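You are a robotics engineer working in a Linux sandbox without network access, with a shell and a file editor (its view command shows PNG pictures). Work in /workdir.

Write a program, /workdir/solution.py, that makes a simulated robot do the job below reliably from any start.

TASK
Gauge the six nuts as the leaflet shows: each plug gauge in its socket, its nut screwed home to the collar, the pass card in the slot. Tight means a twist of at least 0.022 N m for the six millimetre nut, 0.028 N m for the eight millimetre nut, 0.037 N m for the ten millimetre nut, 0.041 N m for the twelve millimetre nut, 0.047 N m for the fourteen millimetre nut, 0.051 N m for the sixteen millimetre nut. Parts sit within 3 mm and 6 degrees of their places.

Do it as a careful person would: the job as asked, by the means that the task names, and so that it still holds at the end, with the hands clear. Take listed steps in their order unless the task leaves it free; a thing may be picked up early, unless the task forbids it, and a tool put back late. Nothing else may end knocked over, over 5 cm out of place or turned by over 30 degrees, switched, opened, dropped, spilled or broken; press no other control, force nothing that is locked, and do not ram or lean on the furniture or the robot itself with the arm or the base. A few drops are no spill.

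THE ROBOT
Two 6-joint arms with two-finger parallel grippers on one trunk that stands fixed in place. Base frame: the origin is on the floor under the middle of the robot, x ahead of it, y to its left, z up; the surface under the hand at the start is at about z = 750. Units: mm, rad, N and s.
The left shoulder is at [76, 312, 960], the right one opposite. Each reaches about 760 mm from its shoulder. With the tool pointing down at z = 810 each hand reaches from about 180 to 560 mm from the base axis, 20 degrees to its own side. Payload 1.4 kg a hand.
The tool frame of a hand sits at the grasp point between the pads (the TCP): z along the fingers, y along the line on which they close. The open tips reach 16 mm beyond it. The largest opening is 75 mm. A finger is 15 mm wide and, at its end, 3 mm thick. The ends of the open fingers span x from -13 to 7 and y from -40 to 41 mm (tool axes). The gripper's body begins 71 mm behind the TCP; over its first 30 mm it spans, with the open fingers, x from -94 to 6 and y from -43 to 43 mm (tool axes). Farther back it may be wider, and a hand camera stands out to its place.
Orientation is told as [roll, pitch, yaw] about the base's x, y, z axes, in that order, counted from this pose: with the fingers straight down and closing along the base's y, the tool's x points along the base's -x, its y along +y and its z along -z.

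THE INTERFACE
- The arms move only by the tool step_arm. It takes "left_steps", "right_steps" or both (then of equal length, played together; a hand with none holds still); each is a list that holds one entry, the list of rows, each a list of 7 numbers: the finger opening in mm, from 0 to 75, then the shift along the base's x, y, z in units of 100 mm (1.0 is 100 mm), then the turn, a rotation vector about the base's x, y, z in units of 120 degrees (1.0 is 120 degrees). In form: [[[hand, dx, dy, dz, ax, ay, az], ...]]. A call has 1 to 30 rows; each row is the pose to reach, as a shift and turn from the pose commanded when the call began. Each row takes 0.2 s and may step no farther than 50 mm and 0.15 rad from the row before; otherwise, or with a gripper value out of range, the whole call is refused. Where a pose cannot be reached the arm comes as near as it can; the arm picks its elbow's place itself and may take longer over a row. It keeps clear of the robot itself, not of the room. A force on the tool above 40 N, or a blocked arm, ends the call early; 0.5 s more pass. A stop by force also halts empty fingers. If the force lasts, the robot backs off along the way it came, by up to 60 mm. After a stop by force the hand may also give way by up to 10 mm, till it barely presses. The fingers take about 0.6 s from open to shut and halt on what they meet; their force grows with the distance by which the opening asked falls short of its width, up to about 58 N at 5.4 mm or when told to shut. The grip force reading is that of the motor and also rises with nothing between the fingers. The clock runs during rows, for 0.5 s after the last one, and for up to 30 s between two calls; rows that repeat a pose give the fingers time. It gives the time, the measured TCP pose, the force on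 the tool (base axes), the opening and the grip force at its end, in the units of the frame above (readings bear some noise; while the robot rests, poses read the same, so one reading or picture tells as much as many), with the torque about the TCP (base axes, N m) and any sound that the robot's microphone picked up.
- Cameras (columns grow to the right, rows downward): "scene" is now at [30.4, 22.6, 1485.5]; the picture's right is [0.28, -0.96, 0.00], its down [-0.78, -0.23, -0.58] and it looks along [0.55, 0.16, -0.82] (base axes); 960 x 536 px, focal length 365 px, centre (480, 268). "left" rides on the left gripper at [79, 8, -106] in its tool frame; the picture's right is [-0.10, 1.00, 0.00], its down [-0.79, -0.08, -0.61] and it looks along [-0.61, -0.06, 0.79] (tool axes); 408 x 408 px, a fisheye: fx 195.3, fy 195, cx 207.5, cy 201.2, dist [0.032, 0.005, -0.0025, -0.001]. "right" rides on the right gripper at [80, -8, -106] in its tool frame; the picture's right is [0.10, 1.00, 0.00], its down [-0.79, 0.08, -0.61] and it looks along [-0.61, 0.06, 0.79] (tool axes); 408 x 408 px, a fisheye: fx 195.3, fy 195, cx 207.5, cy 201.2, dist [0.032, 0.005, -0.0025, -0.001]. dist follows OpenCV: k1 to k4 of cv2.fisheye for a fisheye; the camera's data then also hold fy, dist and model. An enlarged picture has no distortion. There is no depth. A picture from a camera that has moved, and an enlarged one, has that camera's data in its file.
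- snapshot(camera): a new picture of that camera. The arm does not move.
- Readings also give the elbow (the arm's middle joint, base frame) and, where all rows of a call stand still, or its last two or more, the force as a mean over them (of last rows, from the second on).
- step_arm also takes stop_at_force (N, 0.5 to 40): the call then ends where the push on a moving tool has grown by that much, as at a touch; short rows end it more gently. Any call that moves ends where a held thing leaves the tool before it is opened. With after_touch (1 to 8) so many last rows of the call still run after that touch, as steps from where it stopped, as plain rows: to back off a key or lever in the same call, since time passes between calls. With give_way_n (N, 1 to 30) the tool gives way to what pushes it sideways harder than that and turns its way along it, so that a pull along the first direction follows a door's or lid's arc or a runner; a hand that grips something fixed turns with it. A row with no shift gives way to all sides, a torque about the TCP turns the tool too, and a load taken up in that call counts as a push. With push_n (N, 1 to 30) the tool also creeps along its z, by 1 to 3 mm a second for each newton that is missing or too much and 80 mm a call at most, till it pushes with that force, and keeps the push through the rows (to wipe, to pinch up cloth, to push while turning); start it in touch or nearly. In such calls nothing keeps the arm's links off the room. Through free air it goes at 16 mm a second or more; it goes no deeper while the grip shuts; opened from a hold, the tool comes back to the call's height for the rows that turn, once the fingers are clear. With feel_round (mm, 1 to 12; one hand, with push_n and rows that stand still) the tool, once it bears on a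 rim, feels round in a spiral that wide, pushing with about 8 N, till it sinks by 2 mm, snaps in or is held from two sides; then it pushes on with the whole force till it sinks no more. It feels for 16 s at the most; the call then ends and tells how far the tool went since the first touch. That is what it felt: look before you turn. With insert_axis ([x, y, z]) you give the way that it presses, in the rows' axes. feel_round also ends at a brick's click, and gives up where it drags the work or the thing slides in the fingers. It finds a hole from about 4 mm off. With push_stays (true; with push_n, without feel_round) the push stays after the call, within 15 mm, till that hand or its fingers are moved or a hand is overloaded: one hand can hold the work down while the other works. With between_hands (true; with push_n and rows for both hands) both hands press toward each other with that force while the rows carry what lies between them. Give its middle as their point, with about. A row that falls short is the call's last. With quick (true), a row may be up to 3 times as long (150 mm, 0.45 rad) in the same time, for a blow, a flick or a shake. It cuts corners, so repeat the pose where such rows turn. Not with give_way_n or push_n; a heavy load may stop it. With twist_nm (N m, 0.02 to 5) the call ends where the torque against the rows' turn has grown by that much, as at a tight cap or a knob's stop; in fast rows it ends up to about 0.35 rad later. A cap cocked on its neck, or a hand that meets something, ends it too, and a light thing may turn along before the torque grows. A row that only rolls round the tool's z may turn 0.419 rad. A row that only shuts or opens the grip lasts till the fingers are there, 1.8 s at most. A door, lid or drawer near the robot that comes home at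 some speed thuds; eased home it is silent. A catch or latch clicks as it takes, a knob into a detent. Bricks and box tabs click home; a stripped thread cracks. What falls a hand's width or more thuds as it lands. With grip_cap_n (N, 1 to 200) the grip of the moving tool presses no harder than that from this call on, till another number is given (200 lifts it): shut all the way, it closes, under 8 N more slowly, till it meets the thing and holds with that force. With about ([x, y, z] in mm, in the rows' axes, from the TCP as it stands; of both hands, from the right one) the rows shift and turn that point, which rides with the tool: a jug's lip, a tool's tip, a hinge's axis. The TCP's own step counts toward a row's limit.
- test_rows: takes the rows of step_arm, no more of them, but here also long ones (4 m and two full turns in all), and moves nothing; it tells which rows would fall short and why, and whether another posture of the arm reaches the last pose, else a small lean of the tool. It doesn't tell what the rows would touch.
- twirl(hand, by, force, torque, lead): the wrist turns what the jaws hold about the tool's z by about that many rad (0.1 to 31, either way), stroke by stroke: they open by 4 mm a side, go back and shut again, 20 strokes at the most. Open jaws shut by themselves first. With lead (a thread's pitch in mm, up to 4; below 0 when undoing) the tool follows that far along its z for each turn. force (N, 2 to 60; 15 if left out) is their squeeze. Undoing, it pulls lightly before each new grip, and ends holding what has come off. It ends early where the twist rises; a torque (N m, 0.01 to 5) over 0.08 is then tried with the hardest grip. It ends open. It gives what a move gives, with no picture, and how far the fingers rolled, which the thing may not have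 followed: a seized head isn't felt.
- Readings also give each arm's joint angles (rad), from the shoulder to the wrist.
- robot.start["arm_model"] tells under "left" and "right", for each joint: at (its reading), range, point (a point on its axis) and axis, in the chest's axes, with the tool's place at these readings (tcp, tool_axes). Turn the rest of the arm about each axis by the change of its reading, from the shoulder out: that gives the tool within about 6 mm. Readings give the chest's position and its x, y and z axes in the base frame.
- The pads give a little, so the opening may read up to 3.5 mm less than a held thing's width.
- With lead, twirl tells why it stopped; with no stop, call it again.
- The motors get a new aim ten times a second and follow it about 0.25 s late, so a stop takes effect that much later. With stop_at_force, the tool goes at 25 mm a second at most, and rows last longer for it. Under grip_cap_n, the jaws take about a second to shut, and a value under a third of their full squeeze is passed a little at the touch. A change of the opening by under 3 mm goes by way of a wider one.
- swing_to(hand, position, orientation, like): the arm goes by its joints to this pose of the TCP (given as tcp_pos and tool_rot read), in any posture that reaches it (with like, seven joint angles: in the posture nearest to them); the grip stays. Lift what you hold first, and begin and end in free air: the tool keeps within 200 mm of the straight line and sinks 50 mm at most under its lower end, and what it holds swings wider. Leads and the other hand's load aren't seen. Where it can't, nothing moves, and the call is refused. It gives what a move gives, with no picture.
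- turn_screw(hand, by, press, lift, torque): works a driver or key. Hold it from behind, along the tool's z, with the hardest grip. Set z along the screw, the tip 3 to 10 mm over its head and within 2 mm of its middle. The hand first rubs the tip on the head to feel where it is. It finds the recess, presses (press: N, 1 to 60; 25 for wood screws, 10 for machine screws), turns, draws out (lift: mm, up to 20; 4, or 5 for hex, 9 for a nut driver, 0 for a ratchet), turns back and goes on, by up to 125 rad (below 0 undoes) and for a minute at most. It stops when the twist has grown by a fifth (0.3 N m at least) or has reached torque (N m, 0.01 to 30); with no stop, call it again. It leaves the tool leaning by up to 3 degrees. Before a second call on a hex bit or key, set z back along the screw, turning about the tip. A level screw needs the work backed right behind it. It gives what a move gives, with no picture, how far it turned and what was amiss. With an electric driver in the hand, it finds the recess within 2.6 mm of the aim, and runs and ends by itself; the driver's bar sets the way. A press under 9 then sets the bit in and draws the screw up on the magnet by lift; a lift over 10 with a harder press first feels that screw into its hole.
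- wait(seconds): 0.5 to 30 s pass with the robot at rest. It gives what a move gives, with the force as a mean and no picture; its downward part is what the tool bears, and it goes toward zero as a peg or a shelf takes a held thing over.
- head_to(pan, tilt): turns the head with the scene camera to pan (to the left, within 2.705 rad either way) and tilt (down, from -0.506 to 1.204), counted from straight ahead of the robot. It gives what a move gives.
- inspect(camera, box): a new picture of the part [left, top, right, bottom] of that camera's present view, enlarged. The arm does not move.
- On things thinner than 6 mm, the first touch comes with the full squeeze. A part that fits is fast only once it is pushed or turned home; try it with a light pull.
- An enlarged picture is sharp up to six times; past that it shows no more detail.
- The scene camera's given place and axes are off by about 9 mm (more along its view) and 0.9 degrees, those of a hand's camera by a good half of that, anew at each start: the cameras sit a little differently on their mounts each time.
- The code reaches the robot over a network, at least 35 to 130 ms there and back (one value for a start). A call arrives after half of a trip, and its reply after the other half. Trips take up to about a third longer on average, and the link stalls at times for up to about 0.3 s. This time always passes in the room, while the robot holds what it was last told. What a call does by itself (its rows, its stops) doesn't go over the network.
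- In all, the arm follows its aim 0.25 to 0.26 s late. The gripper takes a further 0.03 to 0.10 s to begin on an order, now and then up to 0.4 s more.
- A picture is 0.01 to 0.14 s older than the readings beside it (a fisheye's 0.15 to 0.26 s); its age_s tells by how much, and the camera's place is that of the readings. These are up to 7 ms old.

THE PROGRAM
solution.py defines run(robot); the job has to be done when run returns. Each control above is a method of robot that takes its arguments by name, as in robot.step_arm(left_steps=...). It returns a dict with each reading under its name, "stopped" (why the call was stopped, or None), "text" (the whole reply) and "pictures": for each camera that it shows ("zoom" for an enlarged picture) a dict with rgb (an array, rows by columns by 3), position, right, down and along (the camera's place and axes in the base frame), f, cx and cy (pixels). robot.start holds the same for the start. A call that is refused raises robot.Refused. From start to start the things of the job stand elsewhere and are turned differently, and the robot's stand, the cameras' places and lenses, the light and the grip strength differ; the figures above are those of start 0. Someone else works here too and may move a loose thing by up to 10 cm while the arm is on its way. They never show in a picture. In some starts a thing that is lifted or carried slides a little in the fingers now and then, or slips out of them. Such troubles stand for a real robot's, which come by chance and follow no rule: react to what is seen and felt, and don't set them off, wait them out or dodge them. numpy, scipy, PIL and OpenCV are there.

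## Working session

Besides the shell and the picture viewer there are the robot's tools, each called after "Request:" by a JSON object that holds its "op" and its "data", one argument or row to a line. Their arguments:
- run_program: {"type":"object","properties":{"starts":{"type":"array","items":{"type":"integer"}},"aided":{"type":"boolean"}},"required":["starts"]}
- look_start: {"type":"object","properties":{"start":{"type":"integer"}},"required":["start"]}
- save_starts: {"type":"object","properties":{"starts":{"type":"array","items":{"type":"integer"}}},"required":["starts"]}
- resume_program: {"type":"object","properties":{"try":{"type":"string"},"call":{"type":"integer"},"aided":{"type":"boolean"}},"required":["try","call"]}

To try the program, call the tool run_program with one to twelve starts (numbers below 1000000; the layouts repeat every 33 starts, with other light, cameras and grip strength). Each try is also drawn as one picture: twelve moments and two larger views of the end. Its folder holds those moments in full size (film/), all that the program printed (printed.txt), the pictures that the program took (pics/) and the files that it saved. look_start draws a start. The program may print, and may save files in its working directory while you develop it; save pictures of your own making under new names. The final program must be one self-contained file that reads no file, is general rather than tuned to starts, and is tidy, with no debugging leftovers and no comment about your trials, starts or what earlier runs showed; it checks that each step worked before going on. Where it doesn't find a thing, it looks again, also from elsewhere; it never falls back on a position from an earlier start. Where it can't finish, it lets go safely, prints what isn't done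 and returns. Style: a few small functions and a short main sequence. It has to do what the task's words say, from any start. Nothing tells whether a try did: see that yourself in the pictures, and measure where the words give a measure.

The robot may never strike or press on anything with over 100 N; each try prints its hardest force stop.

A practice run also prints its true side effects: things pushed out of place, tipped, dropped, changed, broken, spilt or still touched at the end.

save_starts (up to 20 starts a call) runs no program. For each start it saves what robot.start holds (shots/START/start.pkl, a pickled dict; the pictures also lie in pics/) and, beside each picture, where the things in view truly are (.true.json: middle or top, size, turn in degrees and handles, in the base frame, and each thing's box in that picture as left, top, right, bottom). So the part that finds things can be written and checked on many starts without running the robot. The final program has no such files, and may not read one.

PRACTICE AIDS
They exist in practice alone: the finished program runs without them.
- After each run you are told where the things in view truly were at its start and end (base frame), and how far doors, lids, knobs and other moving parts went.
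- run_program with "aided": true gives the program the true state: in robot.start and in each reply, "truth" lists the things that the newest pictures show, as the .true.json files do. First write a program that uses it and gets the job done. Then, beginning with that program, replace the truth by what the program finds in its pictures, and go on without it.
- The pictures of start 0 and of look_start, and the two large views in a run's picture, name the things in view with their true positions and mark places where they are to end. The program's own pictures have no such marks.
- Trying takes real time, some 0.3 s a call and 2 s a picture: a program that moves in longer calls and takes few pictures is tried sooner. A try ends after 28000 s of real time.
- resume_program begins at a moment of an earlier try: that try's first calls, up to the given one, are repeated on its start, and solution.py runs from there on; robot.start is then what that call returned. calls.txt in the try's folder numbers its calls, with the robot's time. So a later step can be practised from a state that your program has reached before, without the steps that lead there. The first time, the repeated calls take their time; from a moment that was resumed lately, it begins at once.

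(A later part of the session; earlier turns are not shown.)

View /workdir/pics/m0.png

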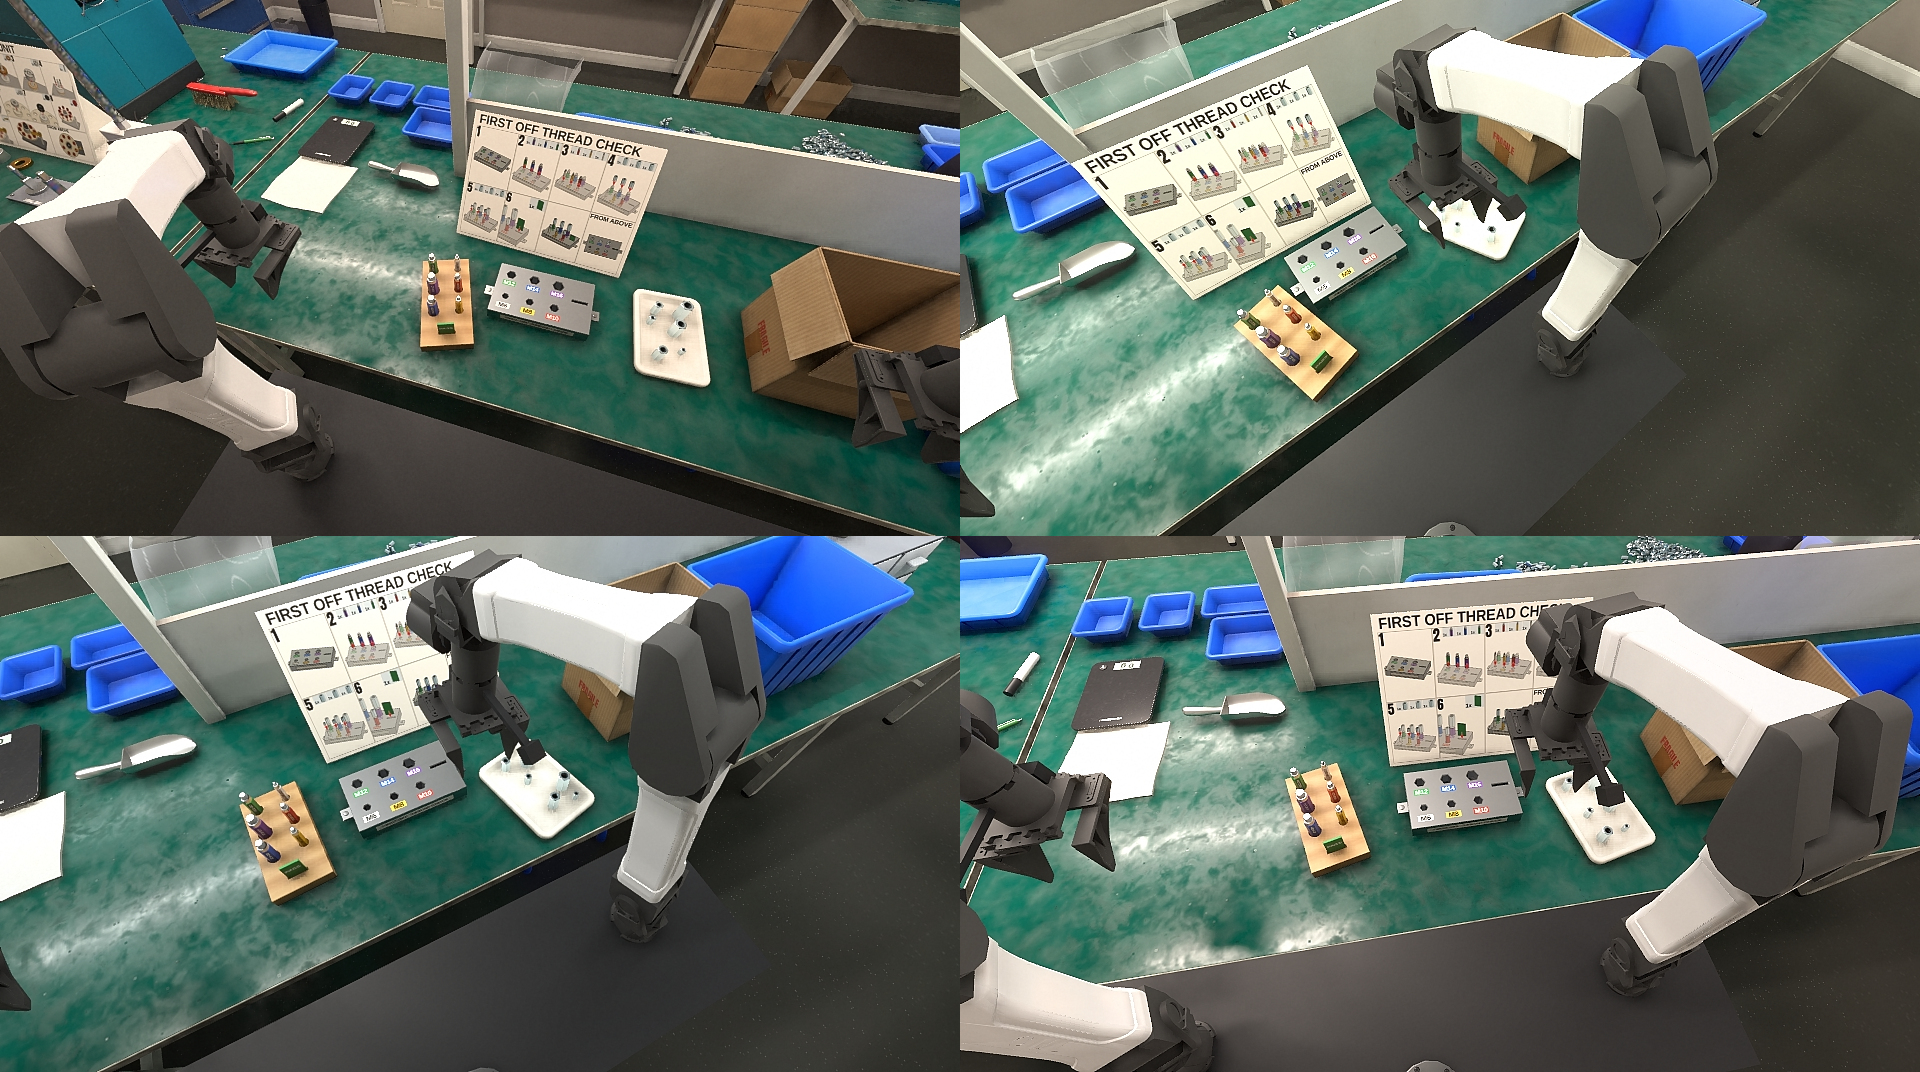

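View /workdir/pics/m1.png

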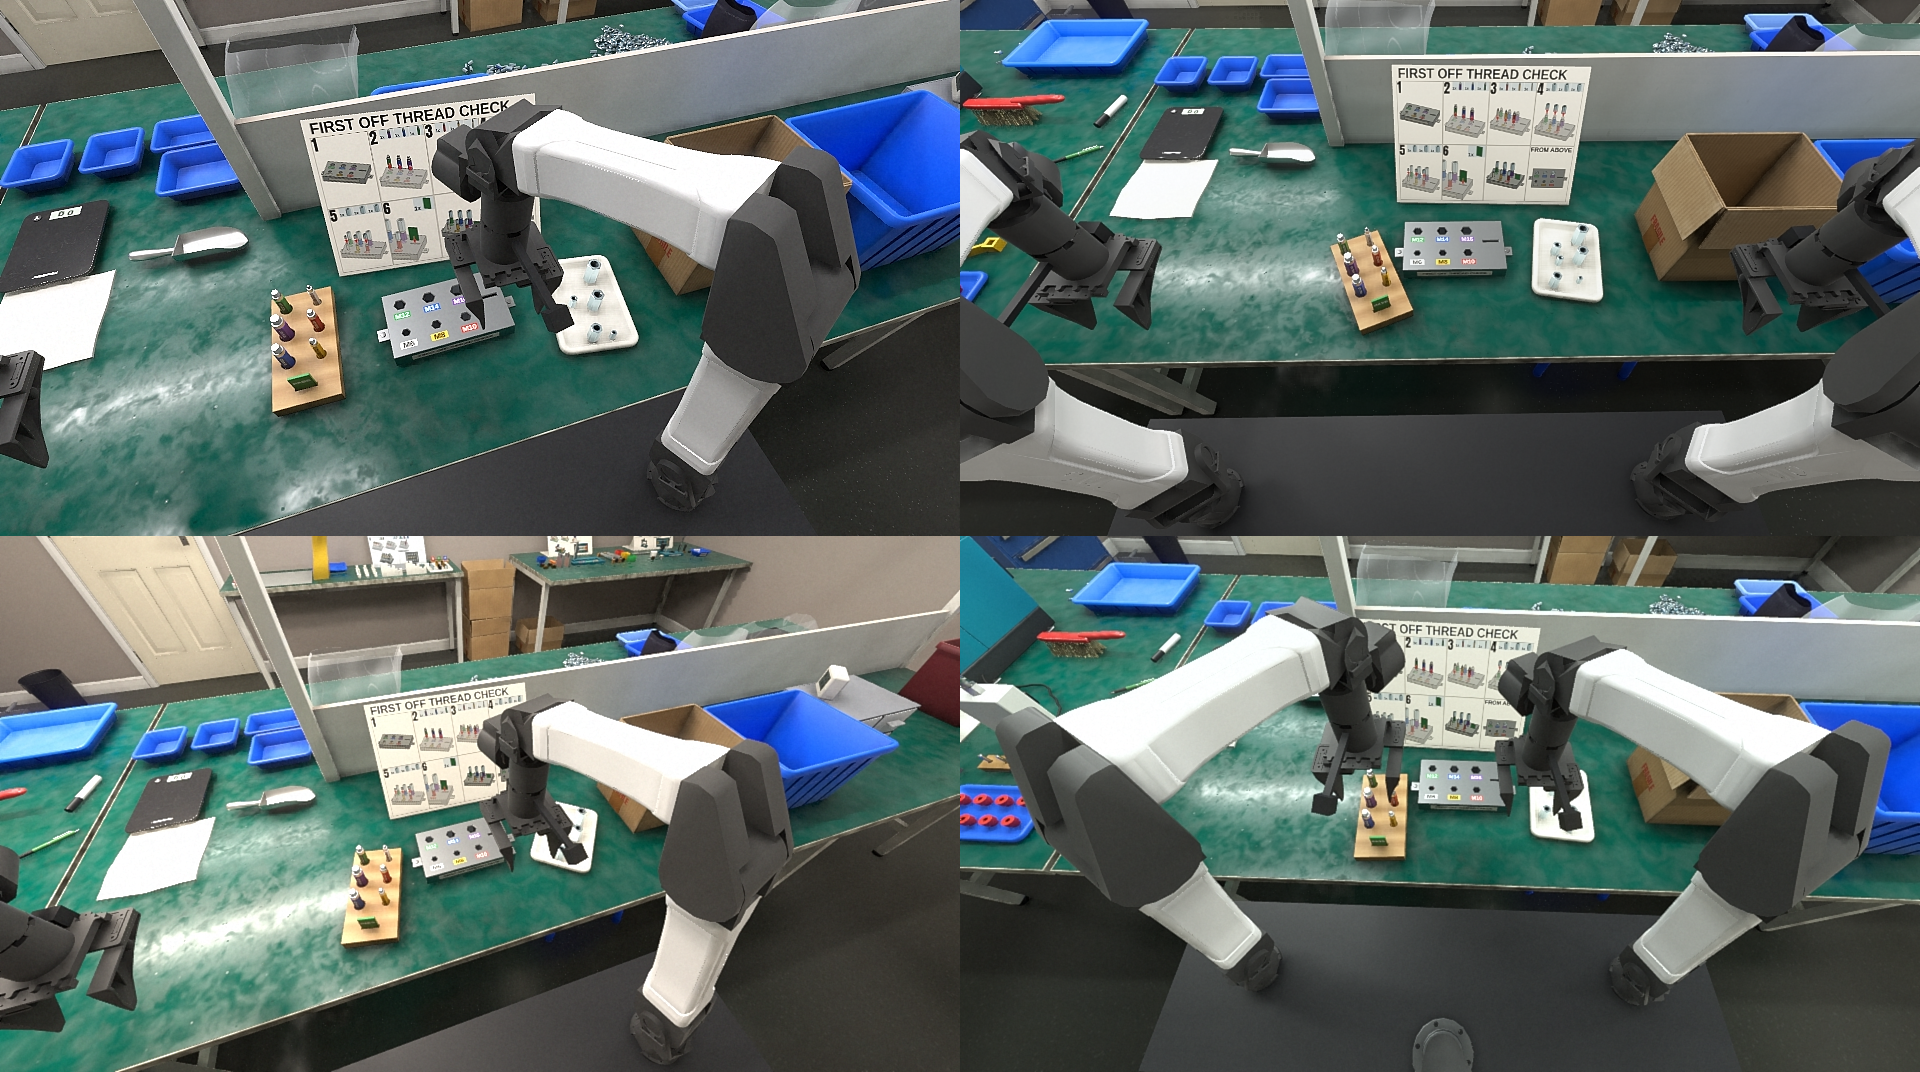

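View /workdir/pics/m2.png

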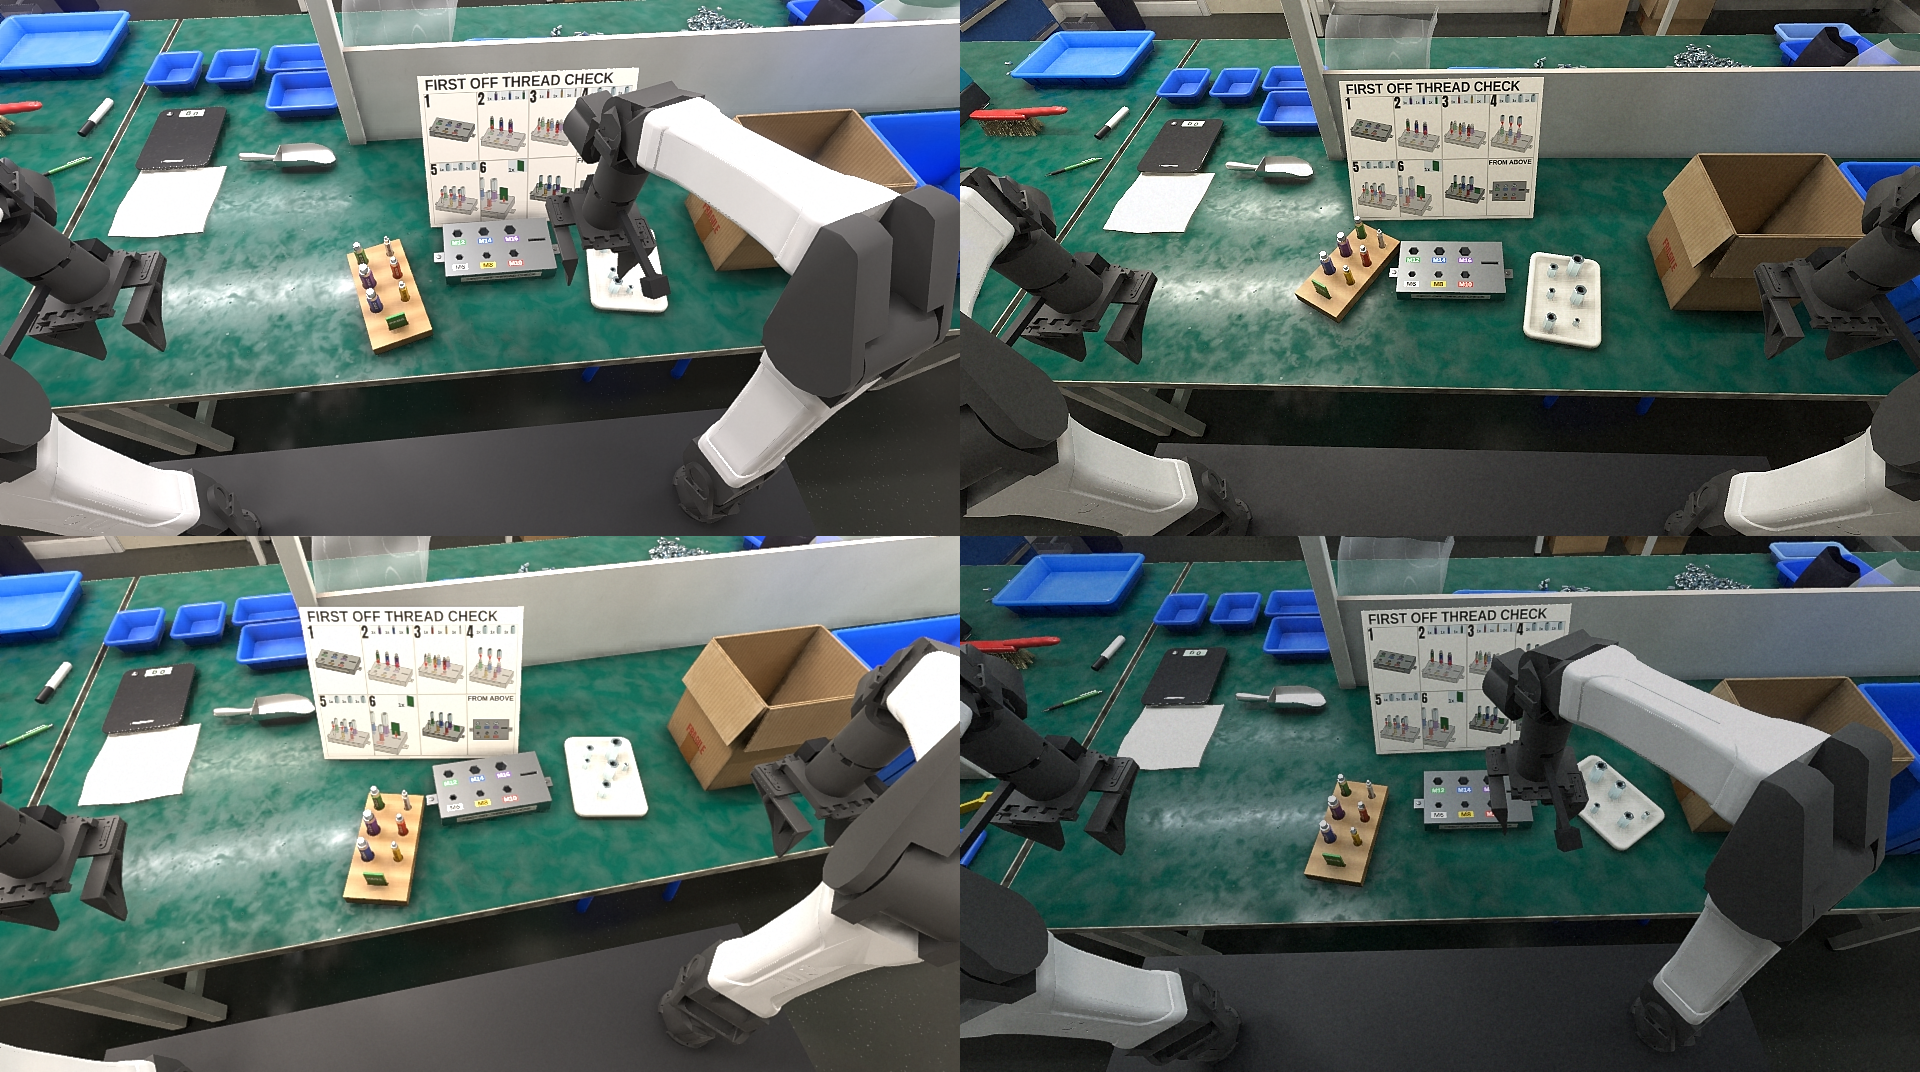

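```bash
cd /workdir; python3 -c "
import pickle, json, numpy as np, cv2
np.set_printoptions(precision=1,suppress=True,linewidth=200)
for i in range(12):
    T={}
    for c in ('scene','left','right'):
        for t in json.load(open(f'shots/{i}/pics/000_{c}.true.json'))['things']: T[t['name']]=t
    h=T['wooden gauge holder']; tr=T['first off tray']
    print(i,'holder',h['centre'],h['yaw'],'tray',tr['centre'],tr['yaw'], [ (n,T[n]['centre']) for n in T if 'gauge' not in n and 'nut' not in n and 'tray' not in n and 'card' not in n.split()])
    def loc(o,p):
        a=np.radians(o['yaw']); d=np.array(p['centre'][:2])-o['centre'][:2]
        return np.array([np.cos(a)*d[0]+np.sin(a)*d[1], -np.sin(a)*d[0]+np.cos(a)*d[1], p['yaw']-o['yaw']])
    print('   ',[ (n.split()[0],tuple(np.round(loc(h,T[n])).astype(int).tolist())) for n in T if 'plug' in n or 'pass' in n])
    print('   ',[ (n.split()[0],tuple(np.round(loc(tr,T[n])).astype(int).tolist())) for n in T if 'nut' in n])
"
```

```text
0 holder [425.0, 215.0, 763.0] -70.0 tray [485.0, -269.0, 758.0] -87.0 [('small open cardboard box', [503.0, -543.0, 867.0])]
    [('white', (28, 79, 0)), ('yellow', (27, -30, 0)), ('red', (27, 25, 0)), ('green', (-29, 80, 0)), ('blue', (-29, -30, 0)), ('purple', (-28, 24, 0)), ('green', (-1, -83, 0))]
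    [('six', (23, -36, 128)), ('eight', (-38, 23, -18)), ('ten', (-26, 55, 0)), ('twelve', (-27, -55, 0)), ('fourteen', (10, 8, 10)), ('sixteen', (26, 55, 0))]
1 holder [387.0, 32.0, 763.0] -75.0 tray [403.0, -410.0, 758.0] -64.0 []
    [('white', (29, 79, 0)), ('yellow', (28, -30, 0)), ('red', (28, 25, 0)), ('green', (-28, 80, 0)), ('blue', (-28, -31, 0)), ('purple', (-27, 25, 0)), ('green', (0, -83, 0))]
    [('six', (43, -73, -71)), ('eight', (-38, 18, -113)), ('ten', (-23, 66, 149)), ('twelve', (-26, -55, 0)), ('fourteen', (26, -1, 0)), ('sixteen', (24, 52, 97))]
2 holder [480.0, 148.0, 763.0] -87.0 tray [374.0, -330.0, 758.0] -77.0 [('leaflet', [717.0, -179.0, 883.0])]
    [('white', (27, 80, 0)), ('yellow', (28, -31, 0)), ('red', (27, 25, 0)), ('green', (-29, 80, 0)), ('blue', (-28, -31, 0)), ('purple', (-29, 25, 0)), ('green', (1, -82, 0))]
    [('six', (44, -69, 239)), ('eight', (-4, 19, 186)), ('ten', (-16, 73, 115)), ('twelve', (-2, -52, 226)), ('fourteen', (42, -33, -18)), ('sixteen', (26, 56, 0))]
3 holder [436.0, 133.0, 763.0] -77.0 tray [367.0, -411.0, 758.0] -78.0 [('leaflet', [636.0, -216.0, 883.0])]
    [('white', (28, 80, 0)), ('yellow', (28, -30, 0)), ('red', (28, 25, 0)), ('green', (-29, 80, 0)), ('blue', (-28, -31, 0)), ('purple', (-28, 25, 0)), ('green', (1, -82, 0))]
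    [('six', (26, -56, 0)), ('eight', (-26, -1, 0)), ('ten', (-31, 73, -27)), ('twelve', (-26, -55, 0)), ('fourteen', (26, -1, 0)), ('sixteen', (26, 55, 0))]
4 holder [452.0, 167.0, 763.0] -91.0 tray [392.0, -351.0, 758.0] -99.0 [('leaflet', [668.0, -125.0, 883.0])]
    [('white', (29, 80, 0)), ('yellow', (29, -31, 0)), ('red', (29, 25, 0)), ('green', (-27, 80, 0)), ('blue', (-27, -30, 0)), ('purple', (-27, 25, 0)), ('green', (0, -82, 0))]
    [('six', (28, -77, -22)), ('eight', (-26, 0, 0)), ('ten', (-44, 52, 66)), ('twelve', (-7, -72, 86)), ('fourteen', (15, -9, 105)), ('sixteen', (26, 56, 0))]
5 holder [462.0, 140.0, 763.0] -67.0 tray [514.0, -289.0, 758.0] -100.0 [('small open cardboard box', [553.0, -593.0, 867.0])]
    [('white', (28, 81, 0)), ('yellow', (27, -30, 0)), ('red', (28, 25, 0)), ('green', (-28, 80, 0)), ('blue', (-29, -29, 0)), ('purple', (-28, 25, 0)), ('green', (-1, -81, 0))]
    [('six', (26, -55, 0)), ('eight', (-17, -14, 2)), ('ten', (-25, 15, 91)), ('twelve', (-27, -70, 127)), ('fourteen', (25, -1, 0)), ('sixteen', (26, 55, 0))]
6 holder [478.0, 86.0, 763.0] -101.0 tray [503.0, -403.0, 758.0] -126.0 []
    [('white', (27, 80, 0)), ('yellow', (27, -30, 0)), ('red', (28, 25, 0)), ('green', (-29, 80, 0)), ('blue', (-29, -30, 0)), ('purple', (-28, 25, 0)), ('green', (0, -83, 0))]
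    [('six', (45, -48, 231)), ('eight', (-26, 0, 0)), ('ten', (-26, 56, 0)), ('twelve', (-2, -72, 65)), ('fourteen', (26, 0, 0)), ('sixteen', (27, 55, 0))]
7 holder [397.0, 153.0, 763.0] -87.0 tray [454.0, -278.0, 758.0] -95.0 [('leaflet', [711.0, 15.0, 883.0])]
    [('white', (28, 80, 0)), ('yellow', (28, -30, 0)), ('red', (28, 26, 0)), ('green', (-28, 81, 0)), ('blue', (-28, -30, 0)), ('purple', (-28, 25, 0)), ('green', (0, -82, 0))]
    [('six', (19, -78, 122)), ('eight', (-18, 24, 3)), ('ten', (-27, 55, 0)), ('twelve', (-42, -43, 26)), ('fourteen', (16, -40, 1)), ('sixteen', (25, 54, 0))]
8 holder [457.0, 134.0, 763.0] -74.0 tray [481.0, -343.0, 758.0] -99.0 [('leaflet', [711.0, -165.0, 883.0])]
    [('white', (28, 79, 0)), ('yellow', (29, -30, 0)), ('red', (28, 24, 0)), ('green', (-28, 80, 0)), ('blue', (-28, -31, 0)), ('purple', (-27, 24, 0)), ('green', (0, -82, 0))]
    [('six', (4, -57, 77)), ('eight', (-29, -23, -80)), ('ten', (-37, 41, 18)), ('twelve', (-26, -55, 0)), ('fourteen', (40, -53, -3)), ('sixteen', (26, 69, -35))]
9 holder [539.0, 225.0, 763.0] -120.0 tray [478.0, -219.0, 758.0] -100.0 [('small open cardboard box', [553.0, -543.0, 867.0])]
    [('white', (28, 80, 0)), ('yellow', (28, -30, 0)), ('red', (28, 25, 0)), ('green', (-28, 80, 0)), ('blue', (-29, -30, 0)), ('purple', (-28, 25, 0)), ('green', (-1, -82, 0))]
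    [('six', (26, -54, 0)), ('eight', (-26, 0, 0)), ('ten', (-26, 55, 0)), ('twelve', (-27, -68, 229)), ('fourteen', (25, 0, 0)), ('sixteen', (18, 70, 118))]
10 holder [442.0, 78.0, 763.0] -104.0 tray [530.0, -383.0, 758.0] -100.0 [('small open cardboard box', [553.0, -693.0, 867.0])]
    [('white', (28, 80, 0)), ('yellow', (28, -30, 0)), ('red', (28, 25, 0)), ('green', (-27, 81, 0)), ('blue', (-29, -30, 0)), ('purple', (-28, 26, 0)), ('green', (0, -81, 0))]
    [('six', (48, 19, 154)), ('eight', (-35, 25, 266)), ('ten', (-26, 55, 0)), ('twelve', (-10, -46, 14)), ('fourteen', (11, 2, 172)), ('sixteen', (27, 55, 0))]
11 holder [422.0, 173.0, 763.0] -101.0 tray [484.0, -369.0, 758.0] -55.0 [('leaflet', [728.0, -76.0, 883.0])]
    [('white', (28, 80, 0)), ('yellow', (28, -30, 0)), ('red', (29, 25, 0)), ('green', (-28, 80, 0)), ('blue', (-28, -30, 0)), ('purple', (-28, 25, 0)), ('green', (1, -82, 0))]
    [('six', (34, -75, 107)), ('eight', (-39, -2, 171)), ('ten', (-26, 55, 0)), ('twelve', (-15, -59, 183)), ('fourteen', (26, 0, 0)), ('sixteen', (26, 55, 0))]
```

```bash
cd /workdir; cat > solution.py <<'EOF'
import os, sys, time, pickle
import numpy as np
from scipy.spatial.transform import Rotation as Ro
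np.set_printoptions(precision=2, suppress=True, linewidth=200)
R0 = np.diag([-1., 1, -1])
def pose(r, h):
    return np.array(r[h+'_tcp_pos']), Ro.from_euler('xyz', r[h+'_tool_rot']).as_matrix() @ R0
def move(robot, h, gap, d, w=(0,0,0), n=None, **k):
    d = np.array(d, float); w = np.array(w, float)
    n = n or int(max(1, np.ceil(np.linalg.norm(d)/30), np.ceil(np.linalg.norm(w)/0.12)))
    rows = [[gap, *(d*(i+1)/n/100), *(w*(i+1)/n/np.radians(120))] for i in range(n)]
    return robot.step_arm(**{h+'_steps': [rows]}, **k)
def run(robot):
    print(os.getcwd(), sys.path[:3], [a for a in dir(robot) if not a.startswith('_')])
    r = robot.start
    p, R = pose(r, 'left')
    t0=time.time()
    tgt = np.array([470, 10, 900.])
    r = move(robot, 'left', 40, tgt-p)
    print(time.time()-t0, r['text'], list(r['pictures']), [k for k in r])
    for i in range(6):
        p, R = pose(r, 'left')
        w = Ro.from_matrix(R0 @ R.T).as_rotvec()
        t0=time.time()
        r = move(robot, 'left', 40, tgt-p, w)
        print(time.time()-t0, r['t'], r['left_tcp_pos'], r['left_tool_rot'], r['left_wrist_force'], r['left_torque'])
    t0=time.time()
    r = robot.snapshot(camera='left'); print(time.time()-t0, r['text'], [k for k in r])
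    print({k:(v if k!='rgb' else v.shape) for k,v in r['pictures']['left'].items()})
    for box in ([0,0,408,408],[100,100,308,308],[150,150,260,260], [100,150,200,250]):
        t0=time.time()
        r = robot.inspect(camera='left', box=box); print(time.time()-t0, r['text'], [k for k in r])
        print({k:(v if k!='rgb' else v.shape) for k,v in r['pictures']['zoom'].items()})
    r = move(robot, 'left', 0, (0,0,0), n=5)
    print(r['text'])
    r = robot.inspect(camera='left', box=[130,130,280,280])
    r = robot.snapshot(camera='scene')
EOF
```

```text
(no output)
```

Request:
{"op": "run_program", "data": {
  "starts": [0]
}}

```text
start 0: the program ran to its end; ended at 12 s after 15 calls; force stops 0; side effects: none; picture: runs/003_start0/film.png
truly, at the start (base frame, mm): white plug gauge middle [509.0, 216.0, 793.0], turned -70.0 degrees; yellow plug gauge middle [406.0, 179.0, 794.0], turned -70.0 degrees; red plug gauge middle [458.0, 198.0, 795.0], turned -70.0 degrees; green plug gauge middle [490.0, 269.0, 795.0], turned -70.0 degrees; blue plug gauge middle [387.0, 232.0, 796.0], turned -70.0 degrees; purple plug gauge middle [438.0, 250.0, 796.0], turned -70.0 degrees; green pass card middle [347.0, 188.0, 787.0], turned -70.0 degrees; six millimetre nut middle [450.0, -294.0, 762.0], turned 41.0 degrees; eight millimetre nut middle [506.0, -230.0, 765.0], turned -105.0 degrees; ten millimetre nut middle [539.0, -240.0, 768.0], turned -87.0 degrees; twelve millimetre nut middle [429.0, -245.0, 771.0], turned -87.0 degrees; fourteen millimetre nut middle [494.0, -279.0, 774.0], turned -77.0 degrees; sixteen millimetre nut middle [541.0, -292.0, 777.0], turned -87.0 degrees; small open cardboard box middle [503.0, -543.0,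 867.0], turned 90.0 degrees; first off tray middle [485.0, -269.0, 758.0], turned -87.0 degrees; wooden gauge holder middle [425.0, 215.0, 763.0], turned -70.0 degrees
truly, at the end (base frame, mm): white plug gauge middle [509.0, 216.0, 793.0], turned -70.0 degrees; yellow plug gauge middle [406.0, 179.0, 794.0], turned -70.0 degrees; red plug gauge middle [458.0, 198.0, 795.0], turned -70.0 degrees; green plug gauge middle [490.0, 269.0, 795.0], turned -70.0 degrees; blue plug gauge middle [387.0, 232.0, 796.0], turned -70.0 degrees; purple plug gauge middle [438.0, 250.0, 796.0], turned -70.0 degrees; green pass card middle [347.0, 188.0, 787.0], turned -70.0 degrees; six millimetre nut middle [450.0, -294.0, 762.0], turned 41.0 degrees; eight millimetre nut middle [506.0, -230.0, 765.0], turned -105.0 degrees; ten millimetre nut middle [539.0, -240.0, 768.0], turned -87.0 degrees; twelve millimetre nut middle [429.0, -245.0, 771.0], turned -87.0 degrees; fourteen millimetre nut middle [494.0, -279.0, 774.0], turned -77.0 degrees; sixteen millimetre nut middle [541.0, -292.0, 777.0], turned -87.0 degrees; wooden gauge holder middle [425.0, 215.0, 763.0], turned -70.0 degrees; small open cardboard box middle [503.0, -543.0, 867.0], turned 90.0 degrees; leaflet middle [718.0, 47.0, 883.0], turned -94.0 degrees
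rray([ 0.03,  0.01, -0.  , -0.  ]), 'model': 'fisheye', 'age_s': 0.229, 'rgb': (408, 408, 3)}
0.8240156173706055 0.49 times; it has an f, cx and cy of its own ['stopped', 'text', '0.49 times; it has an f, cx and cy of its own', 'pictures']
{'position': array([ 366.7,   55.4, 1005. ]), 'right': array([ 0.1 ,  1.  , -0.01]), 'down': array([ 0.78, -0.07,  0.62]), 'along': array([ 0.62, -0.06, -0.78]), 'f': 95.1, 'cx': 203.8, 'cy': 203.8, 'age_s': 0.239, 'rgb': (408, 408, 3)}
0.7700676918029785 1.60 times; it has an f, cx and cy of its own ['stopped', 'text', '1.60 times; it has an f, cx and cy of its own', 'pictures']
{'position': array([ 366.7,   55.4, 1005. ]), 'right': array([ 0.1 ,  1.  , -0.01]), 'down': array([ 0.78, -0.07,  0.62]), 'along': array([ 0.62, -0.06, -0.78]), 'f': 313.3, 'cx': 212.1, 'cy': 197.1, 'age_s': 0.229, 'rgb': (408, 408, 3)}
0.8104207515716553 3.52 times; it has an f, cx and cy of its own ['stopped', 'text', '3.52 times; it has an f, cx and cy of its own', 'pictures']
{'position': array([ 366.7,   55.4, 1005. ]), 'right': array([ 0.1 ,  1.  , -0.01]), 'down': array([ 0.78, -0.07,  0.62]), 'along': array([ 0.62, -0.06, -0.78]), 'f': 686.6, 'cx': 213.6, 'cy': 189.2, 'age_s': 0.238, 'rgb': (408, 408, 3)}
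0.6780970096588135 3.59 times; it has an f, cx and cy of its own ['stopped', 'text', '3.59 times; it has an f, cx and cy of its own', 'pictures']
{'position': array([ 366.7,   55.4, 1005. ]), 'right': array([ 0.1 ,  1.  , -0.01]), 'down': array([ 0.78, -0.07,  0.62]), 'along': array([ 0.62, -0.06, -0.78]), 'f': 700.3, 'cx': 434.5, 'cy': 208.8, 'age_s': 0.248, 'rgb': (408, 408, 3)}
t: 11.5
left_tcp_pos: [448.1, 46.5, 900.1]
left_tool_rot: [-0.007, -0.014, 0.007]
left_wrist_force: [-2.2, 1.5, -1.7]
left_mean force: [-1.65, 1.37, -0.9]
left_torque: [-0.08, -0.02, -0.03]
left_finger_gap: 0.0
left_gripper_force: 44.6
left_joint angles: [0.531, 1.058, 0.0, 0.548, 1.52, 1.571, 0.538]
left_elbow: [275.9, 174.0, 1089.8]
right_tcp_pos: [271.7, -454.2, 974.5]
right_tool_rot: [-0.012, -0.002, -0.002]
right_wrist_force: [0.1, -0.1, -0.2]
right_mean force: [-0.18, 0.32, 0.06]
right_torque: [-0.01, 0.03, -0.03]
right_finger_gap: 74.9
right_gripper_force: 0.1
right_joint angles: [-0.538, 0.093, 0.0, 1.749, 1.292, 1.58, -0.536]
right_elbow: [97.9, -323.0, 1222.9]
left joints allow a turn about the tool's z of: [0.0, -1.396]
chest position: [0.2, -0.2, 959.8]
chest axes: [[1.0, 0.0, 0.0], [0.0, 1.0, 0.0], [0.0, 0.0, 1.0]]
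head pan, tilt: [0.288, 0.956]
```

```bash
cd /workdir; cat runs/002_start0/printed.txt; ls runs/002_start0/pics
```

```text
cat: runs/002_start0/printed.txt: No such file or directory
ls: cannot access 'runs/002_start0/pics': No such file or directory
```

```bash
cd /workdir; ls runs; cut -c1-700 runs/003_start0/printed.txt | head -60; ls runs/003_start0/pics; cat runs/003_start0/calls.txt | cut -c1-200
```

```text
001_start0
003_start0
3.1518242359161377 t: 4.0
left_tcp_pos: [445.7, 59.1, 906.6]
left_tool_rot: [0.005, 0.005, 0.002]
left_wrist_force: [6.6, -3.9, 2.0]
left_torque: [0.0, 0.1, -0.02]
left_finger_gap: 40.1
left_gripper_force: 0.1
left_joint angles: [0.511, 1.042, 0.0, 0.555, 1.552, 1.573, 0.513]
left_elbow: [276.1, 179.1, 1092.9]
left hand out of reach, approached as far as the arm can: row 17 (row 17: joint 4 at its end (1 is at the shoulder); short by 26.0 mm and 0.0 rad)
right_tcp_pos: [271.7, -454.3, 974.5]
right_tool_rot: [-0.012, -0.002, -0.002]
right_wrist_force: [-0.7, -0.3, -0.8]
right_torque: [0.0, 0.03, -0.01]
right_finger_gap: 74.9
right_gripper_force: 0.0
right_joint angles: [-0.538, 0.093, 0.0, 1.749, 1.292, 1.58, -0.536]
right_elbow: [97.9, -323.0, 1222.9]
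left joints allow a turn about the tool's z of: [0.0, -1.571]
chest position: [0.2, -0.2, 959.8]
chest axes: [[1.0, 0.0, 0.0], [0.0, 1.0, 0.0], [0.0, 0.0, 1.0]]
head pan, tilt: [0.288, 0.956] [] ['stopped', 'text', 't', 'left_tcp_pos', 'left_tool_rot', 'left_wrist_force', 'left_torque', 'left_finger_gap', 'left_gripper_force', 'left_joint angles', 'left_elbow', 'left hand out of reach, approached as far as the arm can', 'right_tcp_pos', 'right_tool_rot', 'right_wrist_force', 'right_torque', 'right_finger_gap', 'right_gripper_force', 'right_joint angles', 'right_elbow', "left joints allow a turn about the tool's z of", 'chest position', 'chest axes', 'head pan, tilt', 'pictures']
0.8143446445465088 5.1 [446.4, 57.4, 903.9] [0.002, 0.002, 0.002] [1.6, -0.5, -0.1] [0.0, 0.06, -0.02]
1.4002737998962402 5.9 [446.8, 54.3, 905.4] [-0.001, -0.003, 0.002] [-0.4, 0.6, 0.1] [-0.05, 0.04, 0.0]
0.6892199516296387 6.7 [447.4, 52.8, 903.4] [-0.003, -0.007, 0.002] [-0.8, 1.1, -1.3] [-0.07, 0.0, -0.01]
0.626551628112793 7.5 [447.8, 50.6, 904.1] [-0.005, -0.011, 0.0] [-2.5, 2.0, -1.9] [-0.01, -0.03, -0.02]
0.8816709518432617 8.3 [448.6, 48.2, 904.4] [-0.007, -0.012, 0.0] [-0.3, 0.6, 1.2] [0.0, 0.05, -0.03]
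0.7712876796722412 9.1 [448.2, 46.9, 900.2] [-0.007, -0.014, 0.0] [-2.4, 1.6, -1.7] [-0.01, 0.0, 0.0]
1.147538661956787 taken ['stopped', 'text', 'taken', 'pictures']
{'position': array([ 366.7,   55.4, 1005.1]), 'right': array([ 0.1 ,  1.  , -0.01]), 'down': array([ 0.78, -0.07,  0.62]), 'along': array([ 0.62, -0.06, -0.78]), 'f': 195.3, 'cx': 207.5, 'cy': 201.2, 'fy': 195.0, 'dist': array([ 0.03,  0.01, -0.  , -0.  ]), 'model': 'fisheye', 'age_s': 0.229, 'rgb': (408, 408, 3)}
0.8240156173706055 0.49 times; it has an f, cx and cy of its own ['stopped', 'text', '0.49 times; it has an f, cx and cy of its own', 'pictures']
{'position': array([ 366.7,   55.4, 1005. ]), 'right': array([ 0.1 ,  1.  , -0.01]), 'down': array([ 0.78, -0.07,  0.62]), 'along': array([ 0.62, -0.06, -0.78]), 'f': 95.1, 'cx': 203.8, 'cy': 203.8, 'age_s': 0.239, 'rgb': (408, 408, 3)}
0.7700676918029785 1.60 times; it has an f, cx and cy of its own ['stopped', 'text', '1.60 times; it has an f, cx and cy of its own', 'pictures']
{'position': array([ 366.7,   55.4, 1005. ]), 'right': array([ 0.1 ,  1.  , -0.01]), 'down': array([ 0.78, -0.07,  0.62]), 'along': array([ 0.62, -0.06, -0.78]), 'f': 313.3, 'cx': 212.1, 'cy': 197.1, 'age_s': 0.229, 'rgb': (408, 408, 3)}
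0.8104207515716553 3.52 times; it has an f, cx and cy of its own ['stopped', 'text', '3.52 times; it has an f, cx and cy of its own', 'pictures']
{'position': array([ 366.7,   55.4, 1005. ]), 'right': array([ 0.1 ,  1.  , -0.01]), 'down': array([ 0.78, -0.07,  0.62]), 'along': array([ 0.62, -0.06, -0.78]), 'f': 686.6, 'cx': 213.6, 'cy': 189.2, 'age_s': 0.238, 'rgb': (408, 408, 3)}
0.6780970096588135 3.59 times; it has an f, cx and cy of its own ['stopped', 'text', '3.59 times; it has an f, cx and cy of its own', 'pictures']
{'position': array([ 366.7,   55.4, 1005. ]), 'right': array([ 0.1 ,  1.  , -0.01]), 'down': array([ 0.78, -0.07,  0.62]), 'along': array([ 0.62, -0.06, -0.78]), 'f': 700.3, 'cx': 434.5, 'cy': 208.8, 'age_s': 0.248, 'rgb': (408, 408, 3)}
t: 11.5
left_tcp_pos: [448.1, 46.5, 900.1]
left_tool_rot: [-0.007, -0.014, 0.007]
left_wrist_force: [-2.2, 1.5, -1.7]
left_mean force: [-1.65, 1.37, -0.9]
left_torque: [-0.08, -0.02, -0.03]
left_finger_gap: 0.0
left_gripper_force: 44.6
left_joint angles: [0.531, 1.058, 0.0, 0.548, 1.52, 1.571, 0.538]
left_elbow: [275.9, 174.0, 1089.8]
right_tcp_pos: [271.7, -454.2, 974.5]
right_tool_rot: [-0.012, -0.002, -0.002]
right_wrist_force: [0.1, -0.1, -0.2]
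right_mean force: [-0.18, 0.32, 0.06]
right_torque: [-0.01, 0.03, -0.03]
right_finger_gap: 74.9
right_gripper_force: 0.1
right_joint angles: [-0.538, 0.093, 0.0, 1.749, 1.292, 1.58, -0.536]
right_elbow: [97.9, -323.0, 1222.9]
left joints allow a turn about the tool's z of: [0.0, -1.396]
chest position: [0.2, -0.2, 959.8]
000_left.json
000_left.png
000_right.json
000_right.png
000_scene.json
000_scene.png
009_left.json
009_left.png
010_zoom.json
010_zoom.png
011_zoom.json
011_zoom.png
012_zoom.json
012_zoom.png
013_zoom.json
013_zoom.png
016_zoom.json
016_zoom.png
017_scene.json
017_scene.png
1 4.0 s step_arm
2 5.1 s step_arm
3 5.9 s step_arm
4 6.7 s step_arm
5 7.5 s step_arm
6 8.3 s step_arm
7 9.1 s step_arm
8 9.2 s snapshot
9 9.3 s inspect
10 9.4 s inspect
11 9.5 s inspect
12 9.7 s inspect
13 11.5 s step_arm
14 11.6 s inspect
15 11.7 s snapshot
```

```bash
cd /workdir; python3 -c "
import cv2, numpy as np
d='runs/003_start0/pics/'
a=[cv2.imread(d+n+'.png') for n in ['009_left','010_zoom','011_zoom','012_zoom','013_zoom','016_zoom']]
cv2.imwrite('pics/a.png', np.vstack([np.hstack(a[:3]),np.hstack(a[3:])]))
"
```

```text
(no output)
```

View /workdir/pics/a.png

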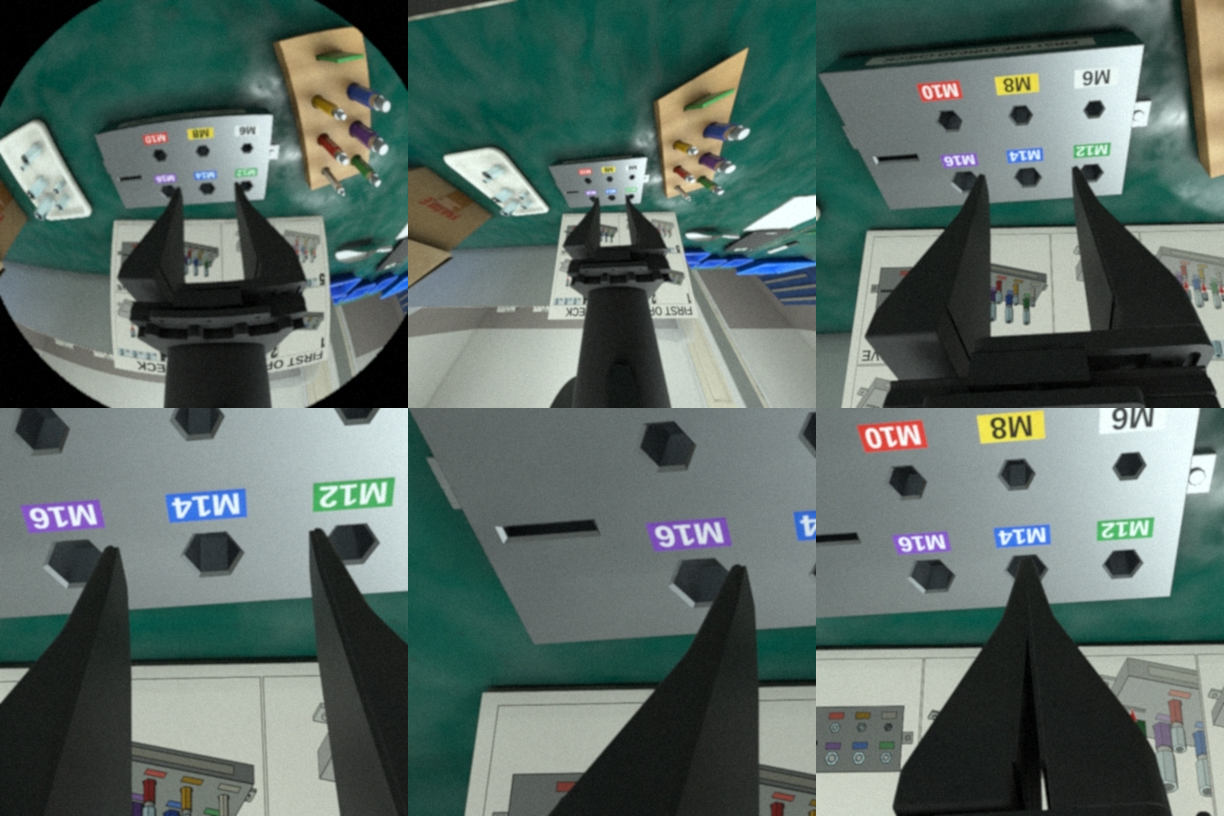

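View /workdir/runs/003_start0/film.png

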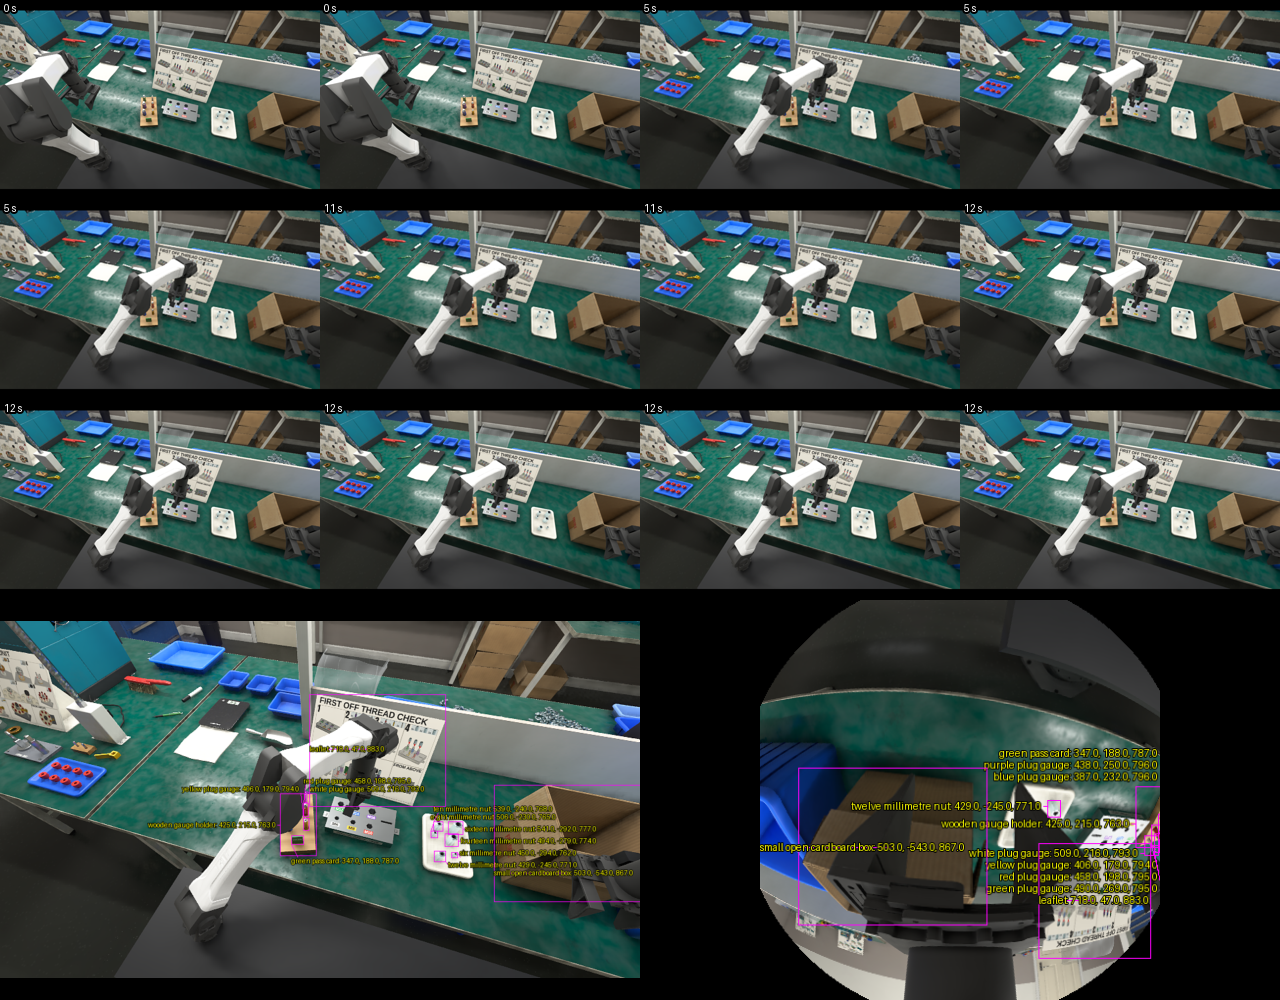

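```bash
mkdir -p /workdir/dev; cd /workdir/dev; cat > kin0.py <<'EOF'
import pickle, numpy as np
from scipy.spatial.transform import Rotation as Ro
np.set_printoptions(precision=3, suppress=True, linewidth=200)
def fk(m, q):
    R=np.eye(3); t=np.zeros(3); pts=[];ax=[]
    for p,a,q0,qi in zip(m['point'],m['axis'],m['at'],q):
        p=np.array(p);a=np.array(a)
        pts.append(R@p+t); ax.append(R@a)
        if not a.any(): continue
        Ri=Ro.from_rotvec(a/np.linalg.norm(a)*(qi-q0)).as_matrix()
        t=t+R@(p-Ri@p); R=R@Ri
    return R@np.array(m['tcp'])+t, R@np.array(m['tool_axes']).T, pts, ax
if __name__=='__main__':
  for i in (0,1,7):
    s=pickle.load(open(f'../shots/{i}/start.pkl','rb'))
    for h in ('left','right'):
        m=s['arm_model'][h]
        p,R,pts,ax=fk(m,[0,0,0,np.pi/2,np.pi/2,np.pi/2,0])
        print(h,p,R.ravel()); 
        if i==0:
            for a,b in zip(pts,ax): print('   ',a,b)
  m=pickle.load(open(f'../shots/0/start.pkl','rb'))['arm_model']['left']
  print(fk(m,[0.531, 1.058, 0.0, 0.548, 1.52, 1.571, 0.538])[:2])
EOF
python3 kin0.py
```

```text
left [281.    300.02   83.693] [-1.  0. -0. -0.  1. -0.  0. -0. -1.]
    [ 60.  300.  -40.9] [ 0.  0. -1.]
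    [ 79.983 299.996   0.   ] [-0.  1.  0.]
    [ 79.983 299.996   0.   ] [0. 0. 0.]
    [ 79.936 299.968 264.047] [-0.  1. -0.]
    [324.976 300.035 323.953] [-0.  1. -0.]
    [364.515 300.049 250.047] [ 1.  0. -0.]
    [324.952 300.001 214.749] [0. 0. 1.]
right [ 280.992 -300.047   83.721] [-1.  0.  0.  0.  1. -0. -0. -0. -1.]
    [  60.  -300.   -40.9] [0. 0. 1.]
    [  79.997 -299.933    0.   ] [0. 1. 0.]
    [  79.997 -299.933    0.   ] [0. 0. 0.]
    [  79.959 -299.976  264.038] [ 0.  1. -0.]
    [ 324.931 -299.969  324.039] [ 0.  1. -0.]
    [ 364.435 -300.007  250.019] [-1. -0. -0.]
    [ 324.979 -300.028  214.733] [ 0. -0. -1.]
left [281.004 299.982  83.654] [-1.  0. -0. -0.  1.  0.  0.  0. -1.]
right [ 281.003 -299.963   83.737] [-1.  0. -0.  0.  1.  0.  0.  0. -1.]
left [280.913 299.935  83.674] [-1. -0. -0. -0.  1. -0.  0. -0. -1.]
right [ 280.969 -299.981   83.651] [-1.  0.  0.  0.  1. -0.  0. -0. -1.]
(array([447.884,  46.171, -59.993]), array([[-1.   , -0.007,  0.013],
       [-0.007,  1.   , -0.008],
       [-0.013, -0.008, -1.   ]]))
```

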